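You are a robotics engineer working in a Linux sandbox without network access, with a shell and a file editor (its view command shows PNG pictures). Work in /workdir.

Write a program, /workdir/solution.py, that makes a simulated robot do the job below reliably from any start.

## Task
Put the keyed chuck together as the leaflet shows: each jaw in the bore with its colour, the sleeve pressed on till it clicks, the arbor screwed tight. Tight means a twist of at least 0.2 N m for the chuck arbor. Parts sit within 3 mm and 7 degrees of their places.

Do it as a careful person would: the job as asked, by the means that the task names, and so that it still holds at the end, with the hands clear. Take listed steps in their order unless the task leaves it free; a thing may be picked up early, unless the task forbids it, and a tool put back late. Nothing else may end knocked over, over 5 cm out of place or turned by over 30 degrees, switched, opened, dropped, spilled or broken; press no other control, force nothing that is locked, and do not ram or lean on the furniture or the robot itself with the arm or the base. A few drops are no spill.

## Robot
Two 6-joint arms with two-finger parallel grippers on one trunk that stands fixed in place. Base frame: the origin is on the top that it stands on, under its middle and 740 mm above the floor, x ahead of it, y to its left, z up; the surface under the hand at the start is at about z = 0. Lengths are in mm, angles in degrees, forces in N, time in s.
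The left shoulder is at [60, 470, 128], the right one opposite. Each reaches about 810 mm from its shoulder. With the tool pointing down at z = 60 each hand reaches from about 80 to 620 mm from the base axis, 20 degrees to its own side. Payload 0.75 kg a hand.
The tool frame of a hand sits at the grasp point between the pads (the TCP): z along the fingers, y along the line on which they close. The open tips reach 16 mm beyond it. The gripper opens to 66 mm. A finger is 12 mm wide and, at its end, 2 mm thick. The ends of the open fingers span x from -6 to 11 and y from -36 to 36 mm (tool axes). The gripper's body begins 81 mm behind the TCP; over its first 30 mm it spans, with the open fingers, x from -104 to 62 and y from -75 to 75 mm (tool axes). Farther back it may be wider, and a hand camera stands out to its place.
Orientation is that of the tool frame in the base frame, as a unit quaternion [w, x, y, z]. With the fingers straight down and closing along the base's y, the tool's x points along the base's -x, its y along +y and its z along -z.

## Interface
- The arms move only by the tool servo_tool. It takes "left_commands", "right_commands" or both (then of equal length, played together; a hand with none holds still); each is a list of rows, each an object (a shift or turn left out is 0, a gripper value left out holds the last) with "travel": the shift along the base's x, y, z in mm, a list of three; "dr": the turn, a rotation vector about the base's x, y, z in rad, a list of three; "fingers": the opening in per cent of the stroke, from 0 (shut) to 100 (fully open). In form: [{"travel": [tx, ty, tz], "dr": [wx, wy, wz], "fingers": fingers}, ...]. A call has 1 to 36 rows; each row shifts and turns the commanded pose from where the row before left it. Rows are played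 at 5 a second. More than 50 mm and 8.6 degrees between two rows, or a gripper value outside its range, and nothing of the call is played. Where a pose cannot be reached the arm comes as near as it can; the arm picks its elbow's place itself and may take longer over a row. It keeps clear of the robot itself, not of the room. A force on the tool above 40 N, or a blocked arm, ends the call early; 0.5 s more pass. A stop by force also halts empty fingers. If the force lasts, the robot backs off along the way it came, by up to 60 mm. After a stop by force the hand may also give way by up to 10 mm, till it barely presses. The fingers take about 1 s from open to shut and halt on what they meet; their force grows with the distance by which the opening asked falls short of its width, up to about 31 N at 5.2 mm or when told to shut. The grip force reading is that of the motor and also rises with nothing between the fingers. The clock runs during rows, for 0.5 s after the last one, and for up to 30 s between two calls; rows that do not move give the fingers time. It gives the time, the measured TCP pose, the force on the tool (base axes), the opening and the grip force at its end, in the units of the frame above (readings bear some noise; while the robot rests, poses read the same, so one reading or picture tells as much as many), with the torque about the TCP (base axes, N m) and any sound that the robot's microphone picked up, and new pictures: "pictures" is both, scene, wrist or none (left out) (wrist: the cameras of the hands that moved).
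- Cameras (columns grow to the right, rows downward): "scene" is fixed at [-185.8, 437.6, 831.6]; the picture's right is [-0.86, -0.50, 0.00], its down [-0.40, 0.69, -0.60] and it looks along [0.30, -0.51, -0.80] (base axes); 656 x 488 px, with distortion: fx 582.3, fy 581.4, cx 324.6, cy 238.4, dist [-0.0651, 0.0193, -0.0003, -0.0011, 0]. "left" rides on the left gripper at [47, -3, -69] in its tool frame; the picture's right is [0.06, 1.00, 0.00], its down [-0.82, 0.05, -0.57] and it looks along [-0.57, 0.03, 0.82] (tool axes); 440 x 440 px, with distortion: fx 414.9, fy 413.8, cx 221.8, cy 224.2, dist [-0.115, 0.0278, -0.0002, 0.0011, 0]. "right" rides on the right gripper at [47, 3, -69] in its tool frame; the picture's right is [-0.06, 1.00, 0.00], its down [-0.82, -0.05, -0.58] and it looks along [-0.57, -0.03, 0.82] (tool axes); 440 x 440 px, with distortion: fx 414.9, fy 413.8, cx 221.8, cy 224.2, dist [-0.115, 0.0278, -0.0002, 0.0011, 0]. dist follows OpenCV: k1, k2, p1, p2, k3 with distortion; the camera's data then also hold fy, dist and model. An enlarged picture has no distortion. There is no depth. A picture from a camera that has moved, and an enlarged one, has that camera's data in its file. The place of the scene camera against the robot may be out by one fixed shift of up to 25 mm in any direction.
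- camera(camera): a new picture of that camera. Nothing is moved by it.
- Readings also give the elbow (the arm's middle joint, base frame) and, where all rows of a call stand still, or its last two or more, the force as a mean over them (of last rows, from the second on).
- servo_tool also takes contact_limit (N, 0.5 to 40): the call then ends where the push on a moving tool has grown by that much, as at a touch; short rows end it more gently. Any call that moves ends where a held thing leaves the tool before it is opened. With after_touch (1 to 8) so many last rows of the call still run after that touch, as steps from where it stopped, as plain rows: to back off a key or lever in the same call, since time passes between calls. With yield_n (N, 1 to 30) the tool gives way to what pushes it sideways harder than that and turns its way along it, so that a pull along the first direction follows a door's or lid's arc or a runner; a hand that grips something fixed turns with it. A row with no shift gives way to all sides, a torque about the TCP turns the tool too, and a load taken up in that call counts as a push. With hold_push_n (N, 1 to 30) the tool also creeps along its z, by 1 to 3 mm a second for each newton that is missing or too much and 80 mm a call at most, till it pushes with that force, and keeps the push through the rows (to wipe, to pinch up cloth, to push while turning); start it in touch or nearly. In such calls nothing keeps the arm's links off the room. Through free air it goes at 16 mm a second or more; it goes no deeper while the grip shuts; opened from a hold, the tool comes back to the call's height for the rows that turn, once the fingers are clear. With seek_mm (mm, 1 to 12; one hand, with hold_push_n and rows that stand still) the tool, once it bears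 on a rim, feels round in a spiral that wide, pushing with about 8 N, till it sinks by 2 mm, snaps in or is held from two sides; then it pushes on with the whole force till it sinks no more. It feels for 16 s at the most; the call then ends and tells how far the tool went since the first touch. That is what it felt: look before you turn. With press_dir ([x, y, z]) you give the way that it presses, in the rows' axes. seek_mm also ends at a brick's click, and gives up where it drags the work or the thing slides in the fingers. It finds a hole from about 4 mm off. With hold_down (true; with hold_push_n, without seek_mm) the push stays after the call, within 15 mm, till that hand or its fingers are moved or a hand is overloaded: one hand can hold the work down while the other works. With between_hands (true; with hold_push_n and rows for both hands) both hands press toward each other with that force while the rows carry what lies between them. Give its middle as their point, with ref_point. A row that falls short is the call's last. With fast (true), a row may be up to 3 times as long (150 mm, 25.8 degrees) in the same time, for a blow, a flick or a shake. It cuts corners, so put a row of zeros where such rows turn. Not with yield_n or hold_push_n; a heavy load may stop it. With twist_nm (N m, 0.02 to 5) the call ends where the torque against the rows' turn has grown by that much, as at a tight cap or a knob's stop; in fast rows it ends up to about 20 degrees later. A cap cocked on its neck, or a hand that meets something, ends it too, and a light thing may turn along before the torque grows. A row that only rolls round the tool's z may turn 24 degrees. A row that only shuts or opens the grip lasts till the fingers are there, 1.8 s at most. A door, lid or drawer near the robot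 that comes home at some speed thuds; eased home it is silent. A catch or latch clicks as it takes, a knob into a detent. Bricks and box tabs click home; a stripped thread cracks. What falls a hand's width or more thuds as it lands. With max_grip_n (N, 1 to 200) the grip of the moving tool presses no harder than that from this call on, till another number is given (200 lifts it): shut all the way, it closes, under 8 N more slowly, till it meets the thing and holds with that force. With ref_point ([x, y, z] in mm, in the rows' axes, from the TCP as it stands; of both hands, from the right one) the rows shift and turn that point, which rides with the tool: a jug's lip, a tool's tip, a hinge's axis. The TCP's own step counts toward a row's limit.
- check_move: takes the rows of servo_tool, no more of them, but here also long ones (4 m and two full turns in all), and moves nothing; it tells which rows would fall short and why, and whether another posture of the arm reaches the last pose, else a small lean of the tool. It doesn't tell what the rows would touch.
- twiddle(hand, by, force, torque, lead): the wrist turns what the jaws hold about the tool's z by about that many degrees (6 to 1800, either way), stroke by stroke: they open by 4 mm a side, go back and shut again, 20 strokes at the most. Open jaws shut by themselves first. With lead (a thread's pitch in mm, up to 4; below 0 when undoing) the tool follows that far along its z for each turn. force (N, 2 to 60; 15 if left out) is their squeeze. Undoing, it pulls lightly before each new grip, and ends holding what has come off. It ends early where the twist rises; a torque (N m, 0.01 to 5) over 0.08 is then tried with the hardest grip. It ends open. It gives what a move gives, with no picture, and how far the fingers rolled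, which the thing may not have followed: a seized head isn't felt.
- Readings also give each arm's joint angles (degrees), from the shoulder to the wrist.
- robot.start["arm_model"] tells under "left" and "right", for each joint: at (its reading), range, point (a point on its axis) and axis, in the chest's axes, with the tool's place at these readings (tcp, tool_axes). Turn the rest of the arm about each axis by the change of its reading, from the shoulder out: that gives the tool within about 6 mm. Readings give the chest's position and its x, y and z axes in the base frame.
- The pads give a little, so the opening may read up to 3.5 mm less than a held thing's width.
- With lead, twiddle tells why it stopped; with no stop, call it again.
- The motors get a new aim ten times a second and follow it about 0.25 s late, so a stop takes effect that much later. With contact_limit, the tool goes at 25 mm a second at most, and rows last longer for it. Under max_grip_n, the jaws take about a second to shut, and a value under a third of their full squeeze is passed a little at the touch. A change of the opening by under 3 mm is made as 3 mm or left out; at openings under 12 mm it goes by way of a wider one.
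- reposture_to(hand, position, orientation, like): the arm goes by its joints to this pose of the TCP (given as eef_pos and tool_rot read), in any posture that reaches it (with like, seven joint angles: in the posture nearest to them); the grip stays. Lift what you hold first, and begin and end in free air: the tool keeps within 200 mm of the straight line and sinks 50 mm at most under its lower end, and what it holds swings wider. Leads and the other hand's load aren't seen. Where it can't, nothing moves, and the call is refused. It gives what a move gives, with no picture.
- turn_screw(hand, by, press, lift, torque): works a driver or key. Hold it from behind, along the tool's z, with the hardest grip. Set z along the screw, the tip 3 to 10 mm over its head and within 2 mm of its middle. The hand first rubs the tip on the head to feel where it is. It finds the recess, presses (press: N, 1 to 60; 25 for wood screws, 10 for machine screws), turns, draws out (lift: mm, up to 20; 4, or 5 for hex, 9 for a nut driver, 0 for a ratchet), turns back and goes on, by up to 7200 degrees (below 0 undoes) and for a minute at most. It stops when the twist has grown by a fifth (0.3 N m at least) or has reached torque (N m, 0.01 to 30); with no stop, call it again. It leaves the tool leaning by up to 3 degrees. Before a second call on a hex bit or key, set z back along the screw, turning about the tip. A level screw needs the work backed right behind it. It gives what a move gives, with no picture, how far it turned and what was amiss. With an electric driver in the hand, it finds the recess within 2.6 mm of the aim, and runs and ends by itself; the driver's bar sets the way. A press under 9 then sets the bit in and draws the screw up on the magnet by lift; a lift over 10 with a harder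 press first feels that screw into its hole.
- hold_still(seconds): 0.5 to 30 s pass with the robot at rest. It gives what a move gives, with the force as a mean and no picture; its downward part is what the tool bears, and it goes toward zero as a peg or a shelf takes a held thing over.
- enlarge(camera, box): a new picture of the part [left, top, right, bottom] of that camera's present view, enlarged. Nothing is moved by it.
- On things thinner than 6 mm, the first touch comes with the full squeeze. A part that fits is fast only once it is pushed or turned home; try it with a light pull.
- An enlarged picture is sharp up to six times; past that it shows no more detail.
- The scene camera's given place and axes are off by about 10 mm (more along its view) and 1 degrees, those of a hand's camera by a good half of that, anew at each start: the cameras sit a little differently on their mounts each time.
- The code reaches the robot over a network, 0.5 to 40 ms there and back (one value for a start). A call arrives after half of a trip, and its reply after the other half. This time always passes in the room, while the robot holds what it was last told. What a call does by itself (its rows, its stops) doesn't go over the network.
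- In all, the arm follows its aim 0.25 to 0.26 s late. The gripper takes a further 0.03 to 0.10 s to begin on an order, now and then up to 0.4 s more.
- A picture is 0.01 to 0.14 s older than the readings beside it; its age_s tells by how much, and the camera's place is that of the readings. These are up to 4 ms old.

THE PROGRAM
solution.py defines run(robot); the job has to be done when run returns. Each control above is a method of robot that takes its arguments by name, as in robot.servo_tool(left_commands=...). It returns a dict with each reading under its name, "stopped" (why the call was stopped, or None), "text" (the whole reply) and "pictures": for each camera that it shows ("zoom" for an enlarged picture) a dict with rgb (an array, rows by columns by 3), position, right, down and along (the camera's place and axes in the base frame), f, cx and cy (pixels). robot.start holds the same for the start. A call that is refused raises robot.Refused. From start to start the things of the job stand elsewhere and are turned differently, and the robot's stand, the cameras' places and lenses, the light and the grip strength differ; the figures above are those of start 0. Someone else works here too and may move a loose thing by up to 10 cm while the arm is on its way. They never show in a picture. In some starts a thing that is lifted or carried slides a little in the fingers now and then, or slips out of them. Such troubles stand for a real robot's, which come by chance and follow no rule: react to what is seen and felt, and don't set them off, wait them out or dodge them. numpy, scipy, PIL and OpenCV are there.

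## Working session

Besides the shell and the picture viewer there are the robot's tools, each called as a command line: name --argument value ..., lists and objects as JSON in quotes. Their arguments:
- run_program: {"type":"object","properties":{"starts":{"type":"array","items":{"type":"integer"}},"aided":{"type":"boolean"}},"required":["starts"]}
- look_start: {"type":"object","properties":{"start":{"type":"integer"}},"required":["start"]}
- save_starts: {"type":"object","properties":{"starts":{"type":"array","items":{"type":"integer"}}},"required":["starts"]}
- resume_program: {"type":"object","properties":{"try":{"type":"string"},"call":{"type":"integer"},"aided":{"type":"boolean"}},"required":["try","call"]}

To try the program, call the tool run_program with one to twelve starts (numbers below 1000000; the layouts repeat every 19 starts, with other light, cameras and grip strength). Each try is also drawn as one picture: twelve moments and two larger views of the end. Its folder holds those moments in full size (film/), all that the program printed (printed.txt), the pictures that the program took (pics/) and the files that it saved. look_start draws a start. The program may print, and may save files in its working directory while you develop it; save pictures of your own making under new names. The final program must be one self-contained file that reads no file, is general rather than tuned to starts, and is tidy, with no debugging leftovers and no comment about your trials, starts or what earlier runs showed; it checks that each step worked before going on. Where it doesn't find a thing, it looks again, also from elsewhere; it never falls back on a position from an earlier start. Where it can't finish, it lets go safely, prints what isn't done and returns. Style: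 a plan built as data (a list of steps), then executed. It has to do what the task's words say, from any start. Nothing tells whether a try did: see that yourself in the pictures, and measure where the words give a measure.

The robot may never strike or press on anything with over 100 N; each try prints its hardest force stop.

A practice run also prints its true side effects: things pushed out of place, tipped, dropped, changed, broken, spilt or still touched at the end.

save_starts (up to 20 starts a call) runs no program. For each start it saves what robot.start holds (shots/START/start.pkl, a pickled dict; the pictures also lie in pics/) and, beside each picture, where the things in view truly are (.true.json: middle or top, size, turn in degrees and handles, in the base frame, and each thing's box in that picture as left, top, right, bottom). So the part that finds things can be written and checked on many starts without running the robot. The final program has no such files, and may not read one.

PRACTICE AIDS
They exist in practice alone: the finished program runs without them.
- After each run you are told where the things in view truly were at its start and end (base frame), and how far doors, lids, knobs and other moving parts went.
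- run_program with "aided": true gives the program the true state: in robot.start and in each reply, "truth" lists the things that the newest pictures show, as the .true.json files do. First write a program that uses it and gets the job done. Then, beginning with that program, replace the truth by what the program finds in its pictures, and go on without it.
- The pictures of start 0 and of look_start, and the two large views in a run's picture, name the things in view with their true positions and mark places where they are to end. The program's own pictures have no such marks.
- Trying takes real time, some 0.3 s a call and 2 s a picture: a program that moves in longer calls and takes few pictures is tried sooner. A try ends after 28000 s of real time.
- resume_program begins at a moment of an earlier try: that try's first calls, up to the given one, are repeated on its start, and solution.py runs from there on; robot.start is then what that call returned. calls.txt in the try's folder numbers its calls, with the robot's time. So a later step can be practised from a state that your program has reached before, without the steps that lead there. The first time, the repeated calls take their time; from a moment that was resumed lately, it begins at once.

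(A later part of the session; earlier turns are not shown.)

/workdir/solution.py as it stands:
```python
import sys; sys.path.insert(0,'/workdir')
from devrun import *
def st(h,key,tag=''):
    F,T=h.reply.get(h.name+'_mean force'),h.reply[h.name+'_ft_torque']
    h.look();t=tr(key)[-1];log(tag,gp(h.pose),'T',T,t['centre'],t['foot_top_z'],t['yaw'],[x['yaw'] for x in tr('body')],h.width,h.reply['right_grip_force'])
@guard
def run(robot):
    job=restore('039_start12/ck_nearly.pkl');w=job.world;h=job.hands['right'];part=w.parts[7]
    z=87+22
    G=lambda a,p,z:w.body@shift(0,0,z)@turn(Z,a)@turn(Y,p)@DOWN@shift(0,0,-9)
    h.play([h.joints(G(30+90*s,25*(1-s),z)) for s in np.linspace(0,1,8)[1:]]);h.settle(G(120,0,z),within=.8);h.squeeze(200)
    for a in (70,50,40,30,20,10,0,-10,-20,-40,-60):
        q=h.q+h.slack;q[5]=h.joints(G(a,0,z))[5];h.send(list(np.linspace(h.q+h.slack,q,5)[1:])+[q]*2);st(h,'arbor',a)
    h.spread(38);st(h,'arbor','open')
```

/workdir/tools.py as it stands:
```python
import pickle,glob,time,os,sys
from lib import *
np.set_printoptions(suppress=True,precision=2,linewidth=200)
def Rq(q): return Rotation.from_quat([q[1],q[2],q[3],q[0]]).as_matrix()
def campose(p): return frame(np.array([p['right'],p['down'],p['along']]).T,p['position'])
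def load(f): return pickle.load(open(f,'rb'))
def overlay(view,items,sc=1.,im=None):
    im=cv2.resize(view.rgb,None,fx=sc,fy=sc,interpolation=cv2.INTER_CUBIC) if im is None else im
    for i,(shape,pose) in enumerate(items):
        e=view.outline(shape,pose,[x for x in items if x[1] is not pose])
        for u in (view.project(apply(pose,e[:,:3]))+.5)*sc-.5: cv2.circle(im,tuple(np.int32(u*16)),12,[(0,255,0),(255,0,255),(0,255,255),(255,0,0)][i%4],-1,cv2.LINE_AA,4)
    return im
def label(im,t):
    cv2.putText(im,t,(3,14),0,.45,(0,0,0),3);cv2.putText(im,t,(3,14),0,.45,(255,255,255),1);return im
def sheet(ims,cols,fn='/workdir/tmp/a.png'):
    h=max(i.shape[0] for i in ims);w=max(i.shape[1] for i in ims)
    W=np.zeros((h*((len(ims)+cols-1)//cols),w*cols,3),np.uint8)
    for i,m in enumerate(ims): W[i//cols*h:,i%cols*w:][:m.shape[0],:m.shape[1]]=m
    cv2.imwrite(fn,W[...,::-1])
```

```bash
cd /workdir && ls && wc -l src/*.py && cat devrun.py && cat build.py && cat o && grep '!!' runs/039_start12/out.txt | grep -v 'stops so far:.*62 N$' | head -30
```

```text
__pycache__
an1.py
an10.py
an11.py
an12.py
an13.py
an14.py
an15.py
an16.py
an17.py
an18.py
an19.py
an2.py
an3.py
an4.py
an5.py
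an6.py
an7.py
an8.py
an9.py
build.py
dev.py
devrun.py
ed.py
geo1.py
geo2.py
geo3.py
geo4.py
geo5.py
geo6.py
lib.py
mont.py
o
off.py
pics
runs
sends.py
shots
show.py
solution.py
src
start0
survey.py
t.py
tmp
tools.py
    88 src/a_base.py
   242 src/b_shapes.py
   279 src/c_vision.py
   153 src/d_model.py
    80 src/e_find.py
   173 src/f_hand.py
   367 src/g_world.py
   616 src/h_job.py
  1998 total
"dev wrapper: tracing, overlays, checkpoints"
import sys,os,time,pickle,traceback,re
sys.path.insert(0,'/workdir')
import lib
from tools import *
T0=time.time()
class S: f=None;calls=0;nv=0;robot=None;truth=None;clock=0;job=None;cpu=0
def log(*a):
    print(f'[{S.calls} {S.clock:.0f}s]',*[f'{x:.2f}' if isinstance(x,float) else x for x in a],file=S.f,flush=True)
class Tap:
    def __init__(s,robot): s.r=robot;s.start=robot.start;s.Refused=robot.Refused
    def __getattr__(s,k):
        f=getattr(s.r,k)
        def g(**kw):
            r=f(**kw);S.calls+=1;S.clock=r.get('clock',S.clock)
            if r.get('truth'): S.truth=r['truth']
            if k not in('camera','enlarge'):
                x=[l[:260] for l in r['text'].split('\n') if not re.match('(left_|right_|chest|clock|right joints|left joints)',l)]
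                if x or r['stopped']: log('  !!',r['stopped'] or '',*x)
            return r
        return g
def tr(name,truth=None): return [t for t in (truth or S.truth or []) if name in t['name']]
def pp(p): return f'{p[:3,3].round(1)} t{angle(p[:3,2],Z):.0f}@{heading(p[:3,2]):.0f} x{heading(p[:3,0]):.0f}' if p is not None else 'None'
def gp(p): return f'{p[:3,3].round(1)} lean{angle(p[:3,2],-Z):.0f}@{heading(-p[:3,2]):.0f} y{heading(p[:3,1]):.0f}'
def wrapm(cls,name,after=None,before=None):
    f=getattr(cls,name)
    def g(*a,**k):
        if before: before(*a,**k)
        r=f(*a,**k)
        if after: after(r,*a,**k)
        return r
    setattr(cls,name,g)
def nm(shape):
    for n in('BODY','HALF','SLEEVE','RING','ARBOR','LEAFLET','JAW_BOARD','SLEEVE_BOARD'):
        v=getattr(lib,n)
        if v.reach==shape.reach and len(v.curves)==len(shape.curves): return n
    return 'JAW' if shape.skin else 'FING'
def keep(view,*a,**k):
    S.nv+=1;view.n=S.nv;view.call=S.calls
    pickle.dump(dict(pic=view.picture,q=view.q,hand=view.hand.name,width=view.width,pose=view.pose,grip=view.grip,truth=S.truth,call=S.calls),open(f'v{S.nv:03d}.pkl','wb'))
FITS=[];SENDS=[]
def fitted(m,views,shape,pose,*a,**k):
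    who=sys._getframe(2).f_code.co_name
    if who.startswith('find') or who[0]=='<' or who=='scan': return
    note(m,views,shape,pose,who)
def note(m,views,shape,pose,who):
    d=apply(m.pose,shape.middle)-apply(pose,shape.middle)
    log(f'   fit {who} {nm(shape)} v{[v.n for v in views]} sh{m.share:.2f} p{m.paint:.2f} n{m.count} d{d.round(1)} r{np.degrees(rotvec(m.pose@inv(pose))).round(1)}')
    for v in views: FITS.append((v.n,nm(shape),inv(v.pose)@m.pose,who))
    pickle.dump(FITS,open('fits.pkl','wb'))
def found(ms,chart,shape,poses,covers,merit,*a,**k):
    views=chart.views
    log('   found',nm(shape),*[f'{merit(m):.2f} {apply(m.pose,shape.middle).round()} t{angle(m.pose[:3,2],Z):.0f};' for m in ms[:3]])
    if ms:
        for v in views: FITS.append((v.n,nm(shape),inv(v.pose)@ms[0].pose,'find'))
        pickle.dump(FITS,open('fits.pkl','wb'))
def install():
    wrapm(lib.Hand,'look',keep);wrapm(lib,'fit',fitted);wrapm(lib,'find_part',found)
    wrapm(lib,'find_flat',lambda m,views,shape,*a:log('flat',nm(shape),m.share,pp(m.pose)))
    wrapm(lib,'find_fingers',lambda r,p,mount,w:log('fingers',r[1],step_of(r[0]@inv(mount))*[57,57,57,1,1,1]))
    wrapm(lib,'find_body',lambda m,v,*a:log('   find_body',v.n,m and f'{m.share:.2f} {pp(m.pose)}'))
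    wrapm(lib.Calibration,'surprise',lambda r,*a:log('   surprise',r) if r>4 else 0)
    wrapm(lib.Calibration,'new_place',lambda r,c,p:log('   new place',r,pp(p)))
    def b(h,pose,point=(0,0,10),*a,**k): S.m0=h.miss(pose,point);S.c0=S.calls
    wrapm(lib.Hand,'settle',lambda r,h,pose,point=(0,0,10),*a,**k:log('   settle',S.m0.round(1),'->',h.miss(pose,point).round(1),f'{gap(pose,h.pose)[1]:.1f}deg in',S.calls-S.c0),b)
    wrapm(lib.Hand,'squeeze',lambda r,h,f:log('   squeezed',h.width,h.reply[h.name+'_grip_force'],gp(h.pose),'q',h.q.round()))
    for n in [n for n in vars(lib.Job) if n[0]!='_' and n not in('go','park','look_at','overviews','see_body','see_hold','find_leaflet','update','withdraw','nearer_hand','sweep','body_covers','sight_body','aim','present','approach','examine','slide_in')]:
        wrapm(lib.Job,n,None,lambda j,*a,n=n,**k:log(n,*[getattr(x,'name','') for x in a],f'cpu{time.process_time():.0f}'))
    def sb(h,commands,*a,**k): S.q0=h.q.copy();S.u0=h.slack.copy()
    def sa(r,h,commands,*a,**k):
        if len(commands):
            SENDS.append(dict(h=h.name,q0=S.q0,u0=S.u0,cmd=np.array(commands),q=h.q.copy(),ok=r,who=sys._getframe(3).f_code.co_name,call=S.calls,J=np.delete(h.reply[h.name+'_joint angles'],2),P=lib.read_pose(h.reply,h.name),F=h.reply[h.name+'_contact_force'],T=h.reply[h.name+'_ft_torque']));pickle.dump(SENDS,open('sends.pkl','wb'))
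    wrapm(lib.Hand,'send',sa,sb)
    wrapm(lib.Job,'slide_in',lambda r,j,h,near,home,f:log('   slide_in',r,h.miss(home,h.hold[:3,3]).round(1),f'{gap(home,h.pose)[1]:.1f}deg'))
    def T(self,*a): Exception.__init__(self,*a);log('TROUBLE',*a)
    lib.Trouble.__init__=T
    wrapm(lib.Job,'__init__',lambda r,j,*a:setattr(S,'job',j))
def begin(robot):
    S.f=open('out.txt','w');S.truth=S.truth0=robot.start.get('truth');install();S.robot=Tap(robot);return S.robot
class P(pickle.Pickler):
    def persistent_id(s,o):
        if o is S.robot: return 'robot'
        for n in('BODY','HALF','SLEEVE','RING','ARBOR','LEAFLET','JAW_BOARD','SLEEVE_BOARD'):
            if o is getattr(lib,n): return n
class AnyGrasp:
    def __new__(c,*a): return lib.Grasp(*a) if len(a)==len(lib.Grasp._fields) else lib.Grasp(*[None]*len(lib.Grasp._fields))
class U(pickle.Unpickler):
    def find_class(s,m,n):
        if n=='Grasp': return AnyGrasp
        return super().find_class(m,n)
    def persistent_load(s,p): return S.robot if p=='robot' else getattr(lib,p)
def checkpoint(job,name):
    for vs in job.overview.values():
        for v in vs: v.__dict__.pop('facing',0);v.__dict__.pop('paints',0)
    P(open(f'ck_{name}.pkl','wb')).dump((job,S.calls,S.nv));log('CHECKPOINT',name)
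def restore(path):
    job,S.calls,S.nv=U(open('/workdir/runs/'+path,'rb')).load()
    for old,new in zip(job.world.parts,lib.make_parts()):
        for k in('shape','grasps','seats','way','force','spins','play','push'): setattr(old,k,getattr(new,k))
        for k,v in vars(new).items(): old.__dict__.setdefault(k,v)
    for h in job.hands.values(): h.read(S.robot.start)
    S.job=job
    return job
TN={'red jaw':'red chuck jaw','yellow jaw':'yellow chuck jaw','blue jaw':'blue chuck jaw','first nut half':'split nut half','second nut half':'split nut half','sleeve':'knurled sleeve','back ring':'back ring','arbor':'chuck arbor'}
def seed(job,truth):
    "rough poses from the truth"
    for p in job.world.parts:
        t=tr(TN[p.name],truth)[-1 if 'second' in p.name else 0]
        b=tr('jaw board' if p.side=='left' else 'sleeve board',truth)[0];off=job.world.fixed[p.side+' board'][1][:2,3]-b['centre'][:2]
        R=turn(Z,t['yaw'])@turn(X,t['tilt'])
        p.pose=shift(np.r_[off,0]+t['centre'])@R@shift(-p.shape.middle)
def guard(f):
    def run(robot):
        try: f(begin(robot))
        except Exception:
            log(traceback.format_exc());print(traceback.format_exc()[-120:])
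            if S.job: checkpoint(S.job,'fail')
        log('end real',time.time()-T0,'cpu',time.process_time())
    return run
import glob,sys
src=''.join(open(f).read() for f in sorted(glob.glob('/workdir/src/[a-z]_*.py')))
open('/workdir/lib.py','w').write(src)
if len(sys.argv)>1: open('/workdir/solution.py','w').write(src)
#!/bin/bash
# o [run prefix] : log without routine body fits
d=$(ls -d runs/${1:-*}* | tail -1); echo $d; grep -v 'fit see_body.*sh0.[5-9]\|fit find_board' $d/out.txt | cut -c1-${W:-220}
[566 1040s]   !! stopped in row 7 (right hand): the torque grew by the amount asked; the commanded pose is now the measured one stops so far: 5, the hardest at 62 N stopped in row 7 (right hand): the torque grew by the amount asked; the commanded pose is now the measured one
[577 1065s]   !! stopped in row 13 (right hand): the torque grew by the amount asked; the commanded pose is now the measured one stops so far: 5, the hardest at 62 N stopped in row 13 (right hand): the torque grew by the amount asked; the commanded pose is now the measured one
[582 1078s]   !! stopped in row 15 (right hand): the torque grew by the amount asked; the commanded pose is now the measured one stops so far: 5, the hardest at 62 N stopped in row 15 (right hand): the torque grew by the amount asked; the commanded pose is now the measured one
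[587 1090s]   !! stopped in row 15 (right hand): the torque grew by the amount asked; the commanded pose is now the measured one stops so far: 5, the hardest at 62 N stopped in row 15 (right hand): the torque grew by the amount asked; the commanded pose is now the measured one
```

```bash
cd /workdir && cat src/h_job.py
```

```text
# ---------------------------------------------------------------- the job


class Job:
    def __init__(self, robot):
        self.hands = {name: Hand(robot, name) for name in SIDES}
        self.calibration = Calibration({name: hand.model for name, hand in self.hands.items()})
        self.world, self.place, self.boards, self.overview, self.done = World(), None, {}, {}, set()

    # ------------------------------------------------------------ getting about

    def go(self, hand, pose, width=None):
        for other in self.hands.values():
            if other is not hand and other.side * other.pose[1, 3] < 370:
                self.park(other)
        hand.play(route(self.world, hand, pose, width))

    def park(self, hand):
        hand.play(route(self.world, hand, overhead(210, 410 * hand.side, 260, 10)), pace=45)

    def look_at(self, hand, target, distance, tilt, unlike=(), skip=()):
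        self.go(hand, viewpoint(self.world, hand, target, distance, tilt, unlike, skip))
        return hand.look()

    # ------------------------------------------------------------ finding things

    def survey(self):
        """Finds the fingers, the body, the boards and the leaflet, and learns the arms' errors."""
        for hand in self.hands.values():
            hand.play(hand.straight(shift(220, hand.pose[1, 3], 280) @ DOWN, overhead(210, 410 * hand.side, 260, 10), step=40), pace=45)
        for hand in self.hands.values():
            spots = ((110, 320), (195, 300), (195, 170), (100, 170), (190, 20))
            views = self.overview[hand.name] = self.sweep(hand, [(x, y * hand.side) for x, y in spots], 265)
            hand.eye, share = find_fingers([view.picture for view in views], hand.model.mount, hand.width)
            if share < .5:
                raise Trouble('the %s fingers were not made out' % hand.name)
            self.measure(hand)
            self.find_board(hand)
        for hand in self.hands.values():
            self.see_body(self.look_at(hand, apply(self.world.body, 55 * Z), 200, 24, (), [BODY]))
        self.find_leaflet()

    def sweep(self, hand, spots, height):
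        """Pictures from above those of the spots that the hand can get to."""
        views = []
        for x, y in spots:
            poses = np.array([overhead(x + aside, y, height + rise, lean)
                              for rise in (0, 35) for aside in (0, -25, 25, -50, 50) for lean in (35, 26, 16)])
            free = (joint_margin(hand.joints(poses)) > 1) & (self.world.hand_room(poses, hand.width) > 20)
            with contextlib.suppress(Trouble):
                if free.any():
                    self.go(hand, poses[free.argmax()])
                    views.append(hand.look())
        return views

    def measure(self, hand):
        """Learns an arm's errors from several looks at the body."""
        self.place, views = None, []
        if not any(self.see_body(view) is not None for view in self.overviews(hand.name)[::-1]):
            raise Trouble('the chuck body was not found')
        self.find_leaflet()
        for tilt in (24, 36, 24, 36):
            views.append(self.look_at(hand, apply(self.world.body, 55 * Z), 215, tilt, views, [BODY]))
            self.see_body(views[-1])

    def overviews(self, *names):
        return [self.hands[name].place_view(view) for name in names for view in self.overview[name]]

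    def find_leaflet(self):
        views = [view for view in self.overviews(*self.overview) if view.pose[0, 3] > 150]
        match = find_flat(views, LEAFLET, (200, 420, -220, 220), [], range(-130, -49, 2))
        self.world.fixed['leaflet'] = LEAFLET, match.pose

    def find_board(self, hand):
        """Finds the board on a hand's side, which serves as a further landmark."""
        shape, calibration = JAW_BOARD if hand.side > 0 else SLEEVE_BOARD, self.calibration
        board = find_flat(self.overviews(hand.name), shape, (0, 280, *sorted(hand.side * np.array([80, 360]))), [(BODY, self.world.body)])
        if board.share < .45:
            raise Trouble('the board on the %s was not found' % hand.name)
        place = calibration.new_place(board.pose)
        self.boards[hand.name + ' board'] = shape, place
        for view in self.overview[hand.name][:4]:
            hand.place_view(view)
            match = fit([view], shape, view.slide(shape, calibration.pose(place), 20, scales=np.arange(.96, 1.041, .01)), (1.5, 5))
            if match.share > .55:
                calibration.add(calibration.sighting(view, match, place))
        self.update()

    def update(self):
        self.world.move_body(self.calibration.pose(self.place))
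        self.world.fixed.update({name: (shape, self.calibration.pose(place)) for name, (shape, place) in self.boards.items()})

    def body_covers(self, view, pose):
        hand = view.hand
        fitted = [(part.shape, pose @ part.on_body) for part in self.world.parts if part.on_body is not None]
        return fitted + ([(hand.held.shape, view.grip @ hand.hold)] if hand.held else [])

    def see_body(self, view, search=True):
        """The body's pose as a view shows it, or None. What is seen also improves the arm's model."""
        world, calibration, covers, match = self.world, self.calibration, functools.partial(self.body_covers, view), None
        if self.place is not None:
            guess = view.slide(BODY, world.body, 14 if search else 6, covers(world.body))
            match = fit([view], BODY, world.body, (1.5, 4) if search else (.5, 1.2), covers(guess), guess=guess)
        if search and (match is None or match.share < .55 or match.count < 60):
            match = max(filter(None, (match, find_body(view, covers))), key=quality, default=None)
        if match is None or match.share < .45 or match.count < 60 or angle(match.pose[:3, 2], Z) > 12:
            return None
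        if self.place is None or calibration.surprise(calibration.sighting(view, match, self.place)) > 9:
            if not search:
                return None
            self.place = calibration.new_place(match.pose)
        calibration.add(calibration.sighting(view, match, self.place))
        self.update()
        view.hand.place_view(view)
        return fit([view], BODY, world.body, (.15, (.7, .7, .4)), covers(world.body), (4, 3, 2), slop=(.01, .05)).pose

    def seek_body(self, hand):
        """Looks for the body over the middle of the table, best with an empty hand."""
        for other in sorted(self.hands.values(), key=lambda other: (other.held is not None, other is not hand)):
            for y in (0, 70, -70):
                if any(self.see_body(view) is not None for view in self.sweep(other, [(170, y)], 250)):
                    return
        raise Trouble('the chuck body was not found')

    def sight_body(self, hand, goal):
        """Looks at the body with the hand turned as at a pose near it, from where it shows past the hand's load."""
        world, view, options = self.world, copy.copy(self.overview[hand.name][0]), []
        offsets = lattice(*[np.arange(-66, 67, 22)] * 2, (0, 20, 45, 70))
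        poses = np.array([shift(offset) @ goal for offset in offsets])
        free = (world.load_room(hand, poses, hand.width) > 9) & (joint_margin(hand.joints(poses)) > 0)
        for distance, k in sorted(zip(norm(offsets[free], axis=1) / 40, np.flatnonzero(free))):
            if options and min(options)[0] < distance - 6:
                break
            view.grip, view.pose, view.covers = poses[k], poses[k] @ hand.eye, [(fingers_shape(hand.width), poses[k])]
            options.append((distance - min(len(view.outline(BODY, world.body, self.body_covers(view, world.body))) / 40, 6), k))
        if not options:
            raise Trouble('no place from which the %s hand can see the chuck' % hand.name)
        self.go(hand, poses[min(options)[1]])
        view = hand.look()
        if hand.held:
            self.see_hold(hand, view)
        return self.see_body(view)

    def approach(self, hand, goal):
        """Makes sure of the body from near a pose given in its frame; tells whether it stands where it was thought to."""
        before = self.world.body
        if self.sight_body(hand, before @ goal) is None:
            self.seek_body(hand)
            return False
        distance, degrees = gap(self.world.body, before)
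        return distance < 8 and degrees < 4

    def scan(self, hand, middle, parts):
        """Looks for parts on the stretch of the table about y = middle. Those made out clearly are placed first."""
        world = self.world
        views = self.sweep(hand, [(x, middle + hand.side * y) for x, y in ((205, 95), (85, 95), (85, 0), (205, 0), (205, -95), (85, -95))], 170)
        chart = Chart(views, (-70, 330, middle - 205, middle + 205), 1.7, [*world.fixed.values(), (BODY, world.body)])
        for other in world.parts:
            if other.pose is not None:
                chart.forget(apply(other.pose, other.shape.points))
        allowed = world.clearance(np.dstack([chart.grid, np.full(chart.grid.shape[:2], 12)]), JAW_BOARD, SLEEVE_BOARD, *world.parts) > 6
        for least in (.52, .3):
            for part in parts:
                if part.pose is None:
                    merit = functools.partial(world.merit, part)
                    matches = find_part(chart, part.shape, ways_to_lie(part.shape, RESTS[part.kind], 15), world.things(), merit, 4, 7, allowed)
                    matches += [fit(views, part.shape, pose, (3, 2), world.things(), (5, 3, 2)) for pose in world.holders(part)]
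                    part.leads = [match.pose for match in sorted(matches, key=merit, reverse=True) if merit(match) > least]
                    if part.leads:
                        part.pose = part.leads.pop(0)
                        chart.forget(apply(part.pose, part.shape.points))

    def find_parts(self):
        for hand in self.hands.values():
            self.scan(hand, 245 * hand.side, [part for part in self.world.parts if part.side == hand.name])

    def nearer_hand(self, part, y):
        return self.hands[part.side if abs(y) < 110 else 'left' if y > 0 else 'right']

    def locate(self, part):
        """Makes sure of a part's pose; where it is not as expected, the table is searched."""
        stretches = sorted((245, 0, -245), key=lambda y: abs(y - part.last_y))
        for middle in (None, *stretches):
            if middle is not None:
                self.scan(self.nearer_hand(part, middle), middle, [part])
            while part.pose is not None:
                if self.examine(self.nearer_hand(part, part.middle()[1]), part):
                    part.last_y, part.leads = part.middle()[1], []
                    return
                part.pose = part.leads.pop(0) if part.leads else None
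        raise Trouble('the %s was not found' % part.name)

    def examine(self, hand, part):
        """Takes two close looks at where a part is thought to be; tells whether it is there."""
        world, middle, views = self.world, part.middle(), []
        for tilt in (12, 36):
            views.append(self.look_at(hand, middle, 165, tilt, views, [part.shape]))
        covers, merit = world.things(part), functools.partial(world.merit, part)
        chart = Chart(views, (middle[0] - 55, middle[0] + 55, middle[1] - 55, middle[1] + 55), 1)
        near = norm(chart.grid - middle[:2], axis=2) < 22
        matches = find_part(chart, part.shape, [[part.pose]], covers, merit, 1, 1, near)
        if part.kind == 'half' or max(map(merit, matches), default=0) < .6:
            matches += find_part(chart, part.shape, ways_to_lie(part.shape, RESTS[part.kind], 12), covers, merit, 2, 10, near)
        matches = [match for match in matches if merit(match) > .42]
        if matches:
            part.pose = world.grounded(part, max(matches, key=merit).pose)
        return bool(matches)

    # ------------------------------------------------------------ taking a part

    def pick(self, hand, part, grasp, grip):
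        """Takes a part and lifts it."""
        hold = inv(grip) @ part.pose
        self.go(hand, grip @ shift(0, 0, -30), opening(grasp.width))
        hand.spread(opening(grasp.width))
        view, covers = hand.look(), self.world.things(part)
        match = fit([view], part.shape, part.pose, (1.5, 1.5), covers, (6, 4, 3, 2), slop=(.01, .05),
                    guess=view.slide(part.shape, part.pose, 16, covers))
        if quality(match) < .35 or gap(match.pose, part.pose)[0] > 8:
            raise Trouble('the %s is no longer where it was' % part.name)
        grip = hand.reachable(match.pose @ inv(hold))
        hand.play(hand.straight(grip @ shift(0, 0, -14)), pace=12)
        hand.settle(grip @ shift(0, 0, -14), within=1.5)
        hand.play(hand.straight(grip), pace=6)
        hand.settle(grip, within=1.1, weights=(1, 1, 1))
        hand.squeeze(part.force)
        if not grasp.width - 5 < hand.width < grasp.width + 2:
            hand.spread(opening(grasp.width))
            self.withdraw(hand)
            raise Trouble('the fingers did not close properly on the %s' % part.name)
        hold = inv(hand.pose) @ match.pose
        hand.take(part, grasp, shift(0, apply(inv(grip) @ match.pose, grasp.site)[1] - apply(hold, grasp.site)[1], 0) @ hold)
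        rise = part.pose[:3, 2] * 34 if part.kind in ('jaw', 'arbor') and part.pose[2, 2] > .9 else 22 * Z
        part.pose = part.on_body = part.seat = None
        hand.play(hand.straight(hand.reachable(shift(rise) @ hand.pose)), pace=8)
        self.see_hold(hand, hand.look())

    def see_hold(self, hand, view):
        """Finds how the part lies between the fingers."""
        part, grip = hand.held, view.grip
        if hand.lost_hold():
            raise Trouble('the %s slipped out of the fingers' % part.name)
        settings = dict(reaches=(8, 5, 3, 2), axes=grip[:3, :3], slop=(.01, .05))
        match = fit([view], part.shape, grip @ hand.first_hold, ((1.5, 4, 1.5), (1.5, 1, 1)), guess=grip @ hand.hold, **settings)
        if match.share < .9 * hand.clarity:
            site = apply(hand.hold, hand.grasp.site)
            guesses = [grip @ shift(x, 0, z) @ turn(Y, pitch, site) @ hand.hold for x, z, pitch in lattice((-3, 0, 3), (-3, 0, 3, 6), (-10, 0, 10))]
            rough = max((fit([view], part.shape, guess, ((1, 6, 1), (3, .5, 3)), **settings) for guess in guesses), key=quality)
            if rough.share > match.share + .08:
                match, hand.first_hold = rough, inv(grip) @ rough.pose
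        if quality(match) > .3:
            hand.hold, hand.clarity = inv(grip) @ match.pose, match.share

    # ------------------------------------------------------------ bringing it to the chuck

    def present(self, hand, part):
        """Chooses a seat for the held part and brings the part before it; returns the part's spin."""
        world = self.world
        for _ in range(4):
            cost, [(seat, spin)] = seat_costs(world, hand, part, [hand.grasp._replace(pose=inv(hand.hold))], -1.4)
            if cost[0] >= NEVER / 9:
< truncated lines 264-336 >
...nd.settle(hand.reachable(lift @ grip), hand.hold[:3, 3], 1.2)
        self.slide_in(hand, hand.pose, shift(0, 0, -1) @ grip, 3)
        self.let_go(hand)
        part.pose = rest

    def install(self, name):
        """Brings a loose part onto its seat, by way of other resting places if need be, and makes sure of it there."""
        world, part = self.world, self.world.part(name)
        if part.on_body is None or not self.seated(part):
            if part.kind == 'half' and all(half.on_body is None for half in world.halves()):
                choose_nut_seats(world, self.hands)
            for _ in range(4):
                if part.on_body is None:
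                    self.locate(part)
                move = best_move(world, self.hands.values(), part)
                self.pick(move.hand, part, move.grasp, move.grip)
                if move.rest is None:
                    break
                self.set_down(move.hand, [move.rest])
            else:
                raise Trouble('the %s does not come to lie so that it can be fitted' % name)
            self.lower(move.hand, part)
            part.on_body = part.seat
            self.let_go(move.hand)
            if not self.seated(part):
                raise Trouble('the %s does not sit in its place' % name)

    # ------------------------------------------------------------ work at the chuck

    def hand_at_chuck(self):
        return min(self.hands.values(), key=lambda hand: norm(hand.pose[:3, 3] - self.world.body[:3, 3]))

    def inspect(self, *parts):
        """Finds how parts sit on the chuck; one that is not there has to be fetched anew."""
        world, hand, views = self.world, self.hand_at_chuck(), []
        world.move_body(world.body)
        for tilt in (24, 40):
            target = np.mean([apply(part.pose, part.shape.points[part.shape.points[:, 2].argmax()] * Z + part.shape.middle * X) for part in parts], 0)
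            views.append(self.look_at(hand, target, 155, tilt, views, [part.shape for part in parts]))
            if self.see_body(views[-1]) is None:
                self.seek_body(hand)
                raise Trouble('the chuck body was not where it had been')
        views = [hand.place_view(view) for view in views]
        for part in parts:
            offsets = [blend(np.eye(4), part.way[1], share) @ turn(Z, yaw) for share in np.arange(0, .9, .1 + .1 * (part.kind != 'jaw'))
                       for yaw in ((0,) if part.shape.round else (0, -12, 12))]
            guesses = [part.pose] + [world.body @ part.seat @ offset for offset in offsets]
            match = max((fit(views, part.shape, guess, (4, 2.5), world.things(part), (6, 4, 3, 2)) for guess in guesses), key=quality)
            part.pose, part.on_body = match.pose, inv(world.body) @ match.pose
            if quality(match) < .3:
                part.pose, part.on_body, part.seat, part.last_y = None, None, None, world.body[1, 3]
                self.done.discard(part.name)
                raise Trouble('the %s is not on the chuck' % part.name)

    def seated(self, part):
        """Whether a part sits well enough for the next step; a jaw or the ring that hangs is pressed down."""
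        distance, degrees = {'jaw': (2.5, 7), 'half': (9, 20), 'sleeve': (11, 8), 'ring': (1.8, 5), 'arbor': (10, 7)}[part.kind]
        for _ in range(2):
            self.inspect(part)
            if part.astray()[0] < distance and part.astray()[1] < degrees:
                if part.kind in ('jaw', 'ring'):
                    part.on_body = part.seat
                return True
            if part.kind not in ('jaw', 'ring') or part.astray()[1] > 12 or norm((inv(part.seat) @ part.on_body)[:2, 3]) > 3:
                break
            self.press(part, 2 if part.kind == 'jaw' else 22, 8)
        return False

    def come_to(self, hand, pose, width):
        """Brings the empty fingers to a pose in the body's frame; returns the body's pose as it shows from there."""
        for _ in range(3):
            before = self.world.body
            self.go(hand, before @ pose @ shift(0, 0, -25), width)
            hand.spread(width)
            body = self.see_body(hand.look())
            if body is None and not self.approach(hand, pose @ shift(0, 0, -25)):
                continue
            if gap(self.world.body, before)[0] < 5 and gap(self.world.body, before)[1] < 4:
                if body is None:
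                    body = self.world.body
                    self.go(hand, body @ pose @ shift(0, 0, -25))
                hand.play(hand.straight(body @ pose), pace=6)
                hand.settle(body @ pose, within=1, weights=(1, 1, .7))
                return body
        raise Trouble('the chuck body does not keep still')

    def press(self, part, width, force):
        """Pushes on the top of a part on the chuck with both fingertips, ever harder, till it snaps or the force is reached."""
        world, hand = self.world, self.hand_at_chuck()
        top = part.on_body @ shift(0, 0, part.shape.points[:, 2].max() + 6)
        poses = np.array([top @ turn(Z, spin) @ turn(Y, lean) @ DOWN @ shift(np.clip(-lean / 3, -5, 5), 0, -TIP)
                          for spin, lean in lattice(range(0, 360, 15), range(-40, 41, 5))])
        cost = 3 * (1 + poses[:, 2, 2]) + np.abs(hand.joints(world.body @ poses) - hand.q).max(1) / 90
        for offset in (shift(-10 * top[:3, 2]) @ poses, poses @ shift(0, 0, -25)):
            cost += pose_costs(world, hand, world.body @ offset, (width,), part, need=-1)
        if cost.min() >= NEVER / 9:
            raise Trouble('the %s cannot be pressed' % part.name)
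        body = self.come_to(hand, poses[cost.argmin()], width)
        pose, way, hand.heard = body @ poses[cost.argmin()], -(body @ top)[:3, 2], ''
        for push in np.r_[4, 4, 4, 4, np.arange(8, force + 1, 4)]:
            goal = shift(way * (-hand.miss(pose, TIP * Z) @ way)) @ pose
            if not hand.play([hand.joints(goal)], touching=True, push=(push * way, TIP * Z)) or 'snap' in hand.heard:
                break
        hand.relax()
        hand.play(hand.straight(pose), pace=6)
        return 'snap' in hand.heard

    def close_nut(self):
        """Squeezes the halves together round the jaws and turns their split to where the leaflet shows it."""
        world, halves = self.world, self.world.halves()
        for attempt in range(6):
            self.inspect(*halves)
            for half in halves:
                if angle(half.on_body[:3, 2], Z) > 8 or half.on_body[2, 3] > COLLAR + 3:
                    self.done.discard(half.name)
                    raise Trouble('the %s does not lie on the collar' % half.name)
            yaws = wrap(np.array([heading(half.on_body[:3, 0]) for half in halves]), 180)
            yaw = yaws[0] + wrap(yaws[1] - yaws[0], 180) / 2
            apart = norm(halves[0].on_body[:2, 3] - halves[1].on_body[:2, 3])
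            if attempt and abs(yaw) < 2.5 + attempt / 2 and apart < 1.6 + attempt / 4:
                for half in halves:
                    half.on_body = half.seat
                return
            sweep = -yaw * (abs(yaw) > 1.5)
            centre = shift(0, 0, COLLAR + 6) @ turn(Z, yaw)
            hand, grips = best_orbit(world, self.hands, world.body @ centre, 12.5, (STROKE, 52), halves, [(sweep, 0), (sweep / 2, 5), (0, 20)],
                                     lambda azimuths: (wrap(azimuths - 90, 180) / 25) ** 2 + NEVER * (np.abs(wrap(azimuths - 90, 180)) > 52))
            body = self.come_to(hand, centre @ grips[0], STROKE)
            hand.squeeze(10)
            if sweep:
                hand.play([hand.joints(body @ centre @ grip) for grip in grips[1:]], pace=20, touching=True, twist_nm=.4)
                hand.relax()
            hand.spread(62)
            self.withdraw(hand)
            turned = heading((grips[-1] @ inv(grips[0]))[:3, 0])
            for half in halves:
                half.on_body = half.seat = min(nut_seats(yaw + turned), key=lambda seat: gap(seat, turn(Z, turned) @ half.on_body)[1])
                half.seats = nut_seats(yaw + turned)
        raise Trouble('the nut does not close')

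    def click_sleeve(self):
        """Presses the sleeve on till it clicks."""
        sleeve = self.world.part('sleeve')
        clicked = any('snap' in hand.heard for hand in self.hands.values())
        for _ in range(3):
            clicked = clicked or self.press(sleeve, 38, 32)
            self.inspect(sleeve)
            if clicked:
                break
        if sleeve.astray()[0] > 2.5:
            self.done.discard(sleeve.name)
            raise Trouble('the sleeve does not go home')
        if not clicked:
            print('the sleeve was pressed fully down, but no click was heard')
        sleeve.on_body = sleeve.seat

    def screw(self, turns):
        """Turns the arbor in, stroke by stroke, by so many turns or till it resists twice running; tells whether it did."""
        world, arbor, stops = self.world, self.world.part('arbor'), 0
        height = arbor.on_body[2, 3]
        hand, grips = best_orbit(world, self.hands, world.body @ shift(0, 0, height + 22), 9, (38, 26), [arbor],
                                 [(-sweep, 600 / sweep) for sweep in range(40, 171, 10)])
        sweep = abs(wrap(heading((grips[0] @ inv(grips[-1]))[:3, 0])))
        axis = self.come_to(hand, shift(0, 0, height + 22) @ grips[0], 38)
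        for stroke in range(1 + int(turns * 360 / sweep)):
            if stroke % 5 == 4 or stops:
                view = hand.look()
                match = fit([view], ARBOR, axis @ shift(0, 0, height), (.3, (2, 2, .7)), world.things(arbor), slop=(.01, .05))
                if quality(match) > .3:
                    axis = shift(*(match.pose - axis)[:2, 3], 0) @ axis
            poses = axis @ shift(0, 0, height + 22) @ grips
            hand.settle(poses[0], (0, 0, 9), 1.4, weights=(1, 1, .3))
            hand.squeeze(200)
            if not 22 < hand.width < 28:
                raise Trouble('the fingers did not close properly on the arbor')
            path = [hand.joints(pose) for pose in poses]
            hand.play(path[1:], pace=42, touching=True, push=(-3 * Z, 9 * Z), twist_nm=.33)
            stops = stops + 1 if 'twist' in (hand.reply['stopped'] or '') else 0
            reached = int(np.argmin([gap(pose, hand.pose)[1] for pose in poses]))
            height = max(height - PITCH * sweep / 360 * reached / (len(poses) - 1), arbor.seat[2, 3])
            hand.spread(38)
            hand.play(path[:max(reached, 1)][::-1], pace=42)
            if stops == 2:
                break
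        arbor.on_body = shift(0, 0, height)
        world.move_body(world.body)
        self.withdraw(hand)
        return stops == 2

    def tighten_arbor(self):
        """Screws the arbor down till it resists, or till the fingers have slipped on it at their hardest grip."""
        arbor = self.world.part('arbor')
        for _ in range(5):
            before = max(arbor.on_body[2, 3] - arbor.seat[2, 3], 0)
            resisted = self.screw(before / PITCH + 1.3)
            self.inspect(arbor)
            if arbor.astray()[1] > 7:
                self.done.discard(arbor.name)
                raise Trouble('the arbor stands askew')
            if arbor.on_body[2, 3] - arbor.seat[2, 3] < 1.5 and (resisted or before < 1.5):
                return
        raise Trouble('the arbor does not screw in')

    # ------------------------------------------------------------ after trouble

    def recover(self):
        """Leaves both hands empty and free, with what they held laid down."""
        for hand in self.hands.values():
            hand.relax()
            part = hand.held
            if part and hand.lost_hold():
                hand.held, part.seat, part.last_y = None, None, hand.pose[1, 3]
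            elif part:
                part.seat = None
                self.put_away(hand)
            elif hand.reply[hand.name + '_grip_force'] > 4:
                hand.spread(min(hand.width + 12, STROKE))

    def put_away(self, hand):
        """Lays the held part down wherever it can go: in a holder, flat, or else just as it is held."""
        world, part = self.world, hand.held
        pose = hand.pose @ hand.hold
        if norm(pose[:2, 3] - world.body[:2, 3]) < 40 and world.load_room(hand, hand.pose[None], hand.width)[0] < 5:
            self.slide_in(hand, hand.pose, hand.reachable(shift(25 * pose[:3, 2]) @ hand.pose), 6)
        taken = [other.pose for other in world.parts if other.pose is not None]
        holders = [holder for holder in world.holders(part) if all(gap(holder, other)[0] > 15 for other in taken)]
        try:
            self.set_down(hand, holders[:3 * (part.kind == 'jaw')] + resting_places(world, hand, part))
        except Trouble:
            if hand.held is None or hand.lost_hold():
                raise
            spot = world.free_spot(hand.side, part)
            poses = [turn(Y, lean) @ DOWN @ hand.hold for lean in range(-40, 41, 20)]
            self.set_down(hand, [shift(spot - (*apply(pose, part.shape.middle)[:2], apply(pose, part.shape.points)[:, 2].min())) @ pose for pose in poses])


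# ---------------------------------------------------------------- the plan

Step = collections.namedtuple('Step', 'name action arguments', defaults=[()])

PLAN = [
    Step('survey of the table', Job.survey),
    Step('search for the parts', Job.find_parts),
    *(Step(name, Job.install, [name]) for name in ('red jaw', 'yellow jaw', 'blue jaw', 'first nut half', 'second nut half')),
    Step('closing of the nut', Job.close_nut),
    Step('sleeve', Job.install, ['sleeve']),
    Step('click of the sleeve', Job.click_sleeve),
    Step('back ring', Job.install, ['back ring']),
    Step('arbor', Job.install, ['arbor']),
    Step('tightening of the arbor', Job.tighten_arbor),
]
TRIES = 7


def execute(job, robot):
    """Works off the plan; after trouble, it goes on with the first step that is not, or no longer, done."""
    setbacks = collections.Counter()
    while len(job.done) < len(PLAN) and max(setbacks.values(), default=0) < TRIES:
        step = next(step for step in PLAN if step.name not in job.done)
        try:
            step.action(job, *step.arguments)
            job.done.add(step.name)
        except (Trouble, robot.Refused) as trouble:
            print('%s: %s' % (step.name, trouble))
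            setbacks[step.name] += 1
            for _ in range(3):
                with contextlib.suppress(Trouble, robot.Refused):
                    job.recover()
                    break


def run(robot):
    job = Job(robot)
    execute(job, robot)
    for hand in job.hands.values():
        with contextlib.suppress(Trouble, robot.Refused):
            if hand.held:
                job.let_go(hand)
            job.park(hand)
    missing = [step.name for step in PLAN if step.name not in job.done]
    print('not done: ' + ', '.join(missing) if missing else 'the chuck is assembled')
```

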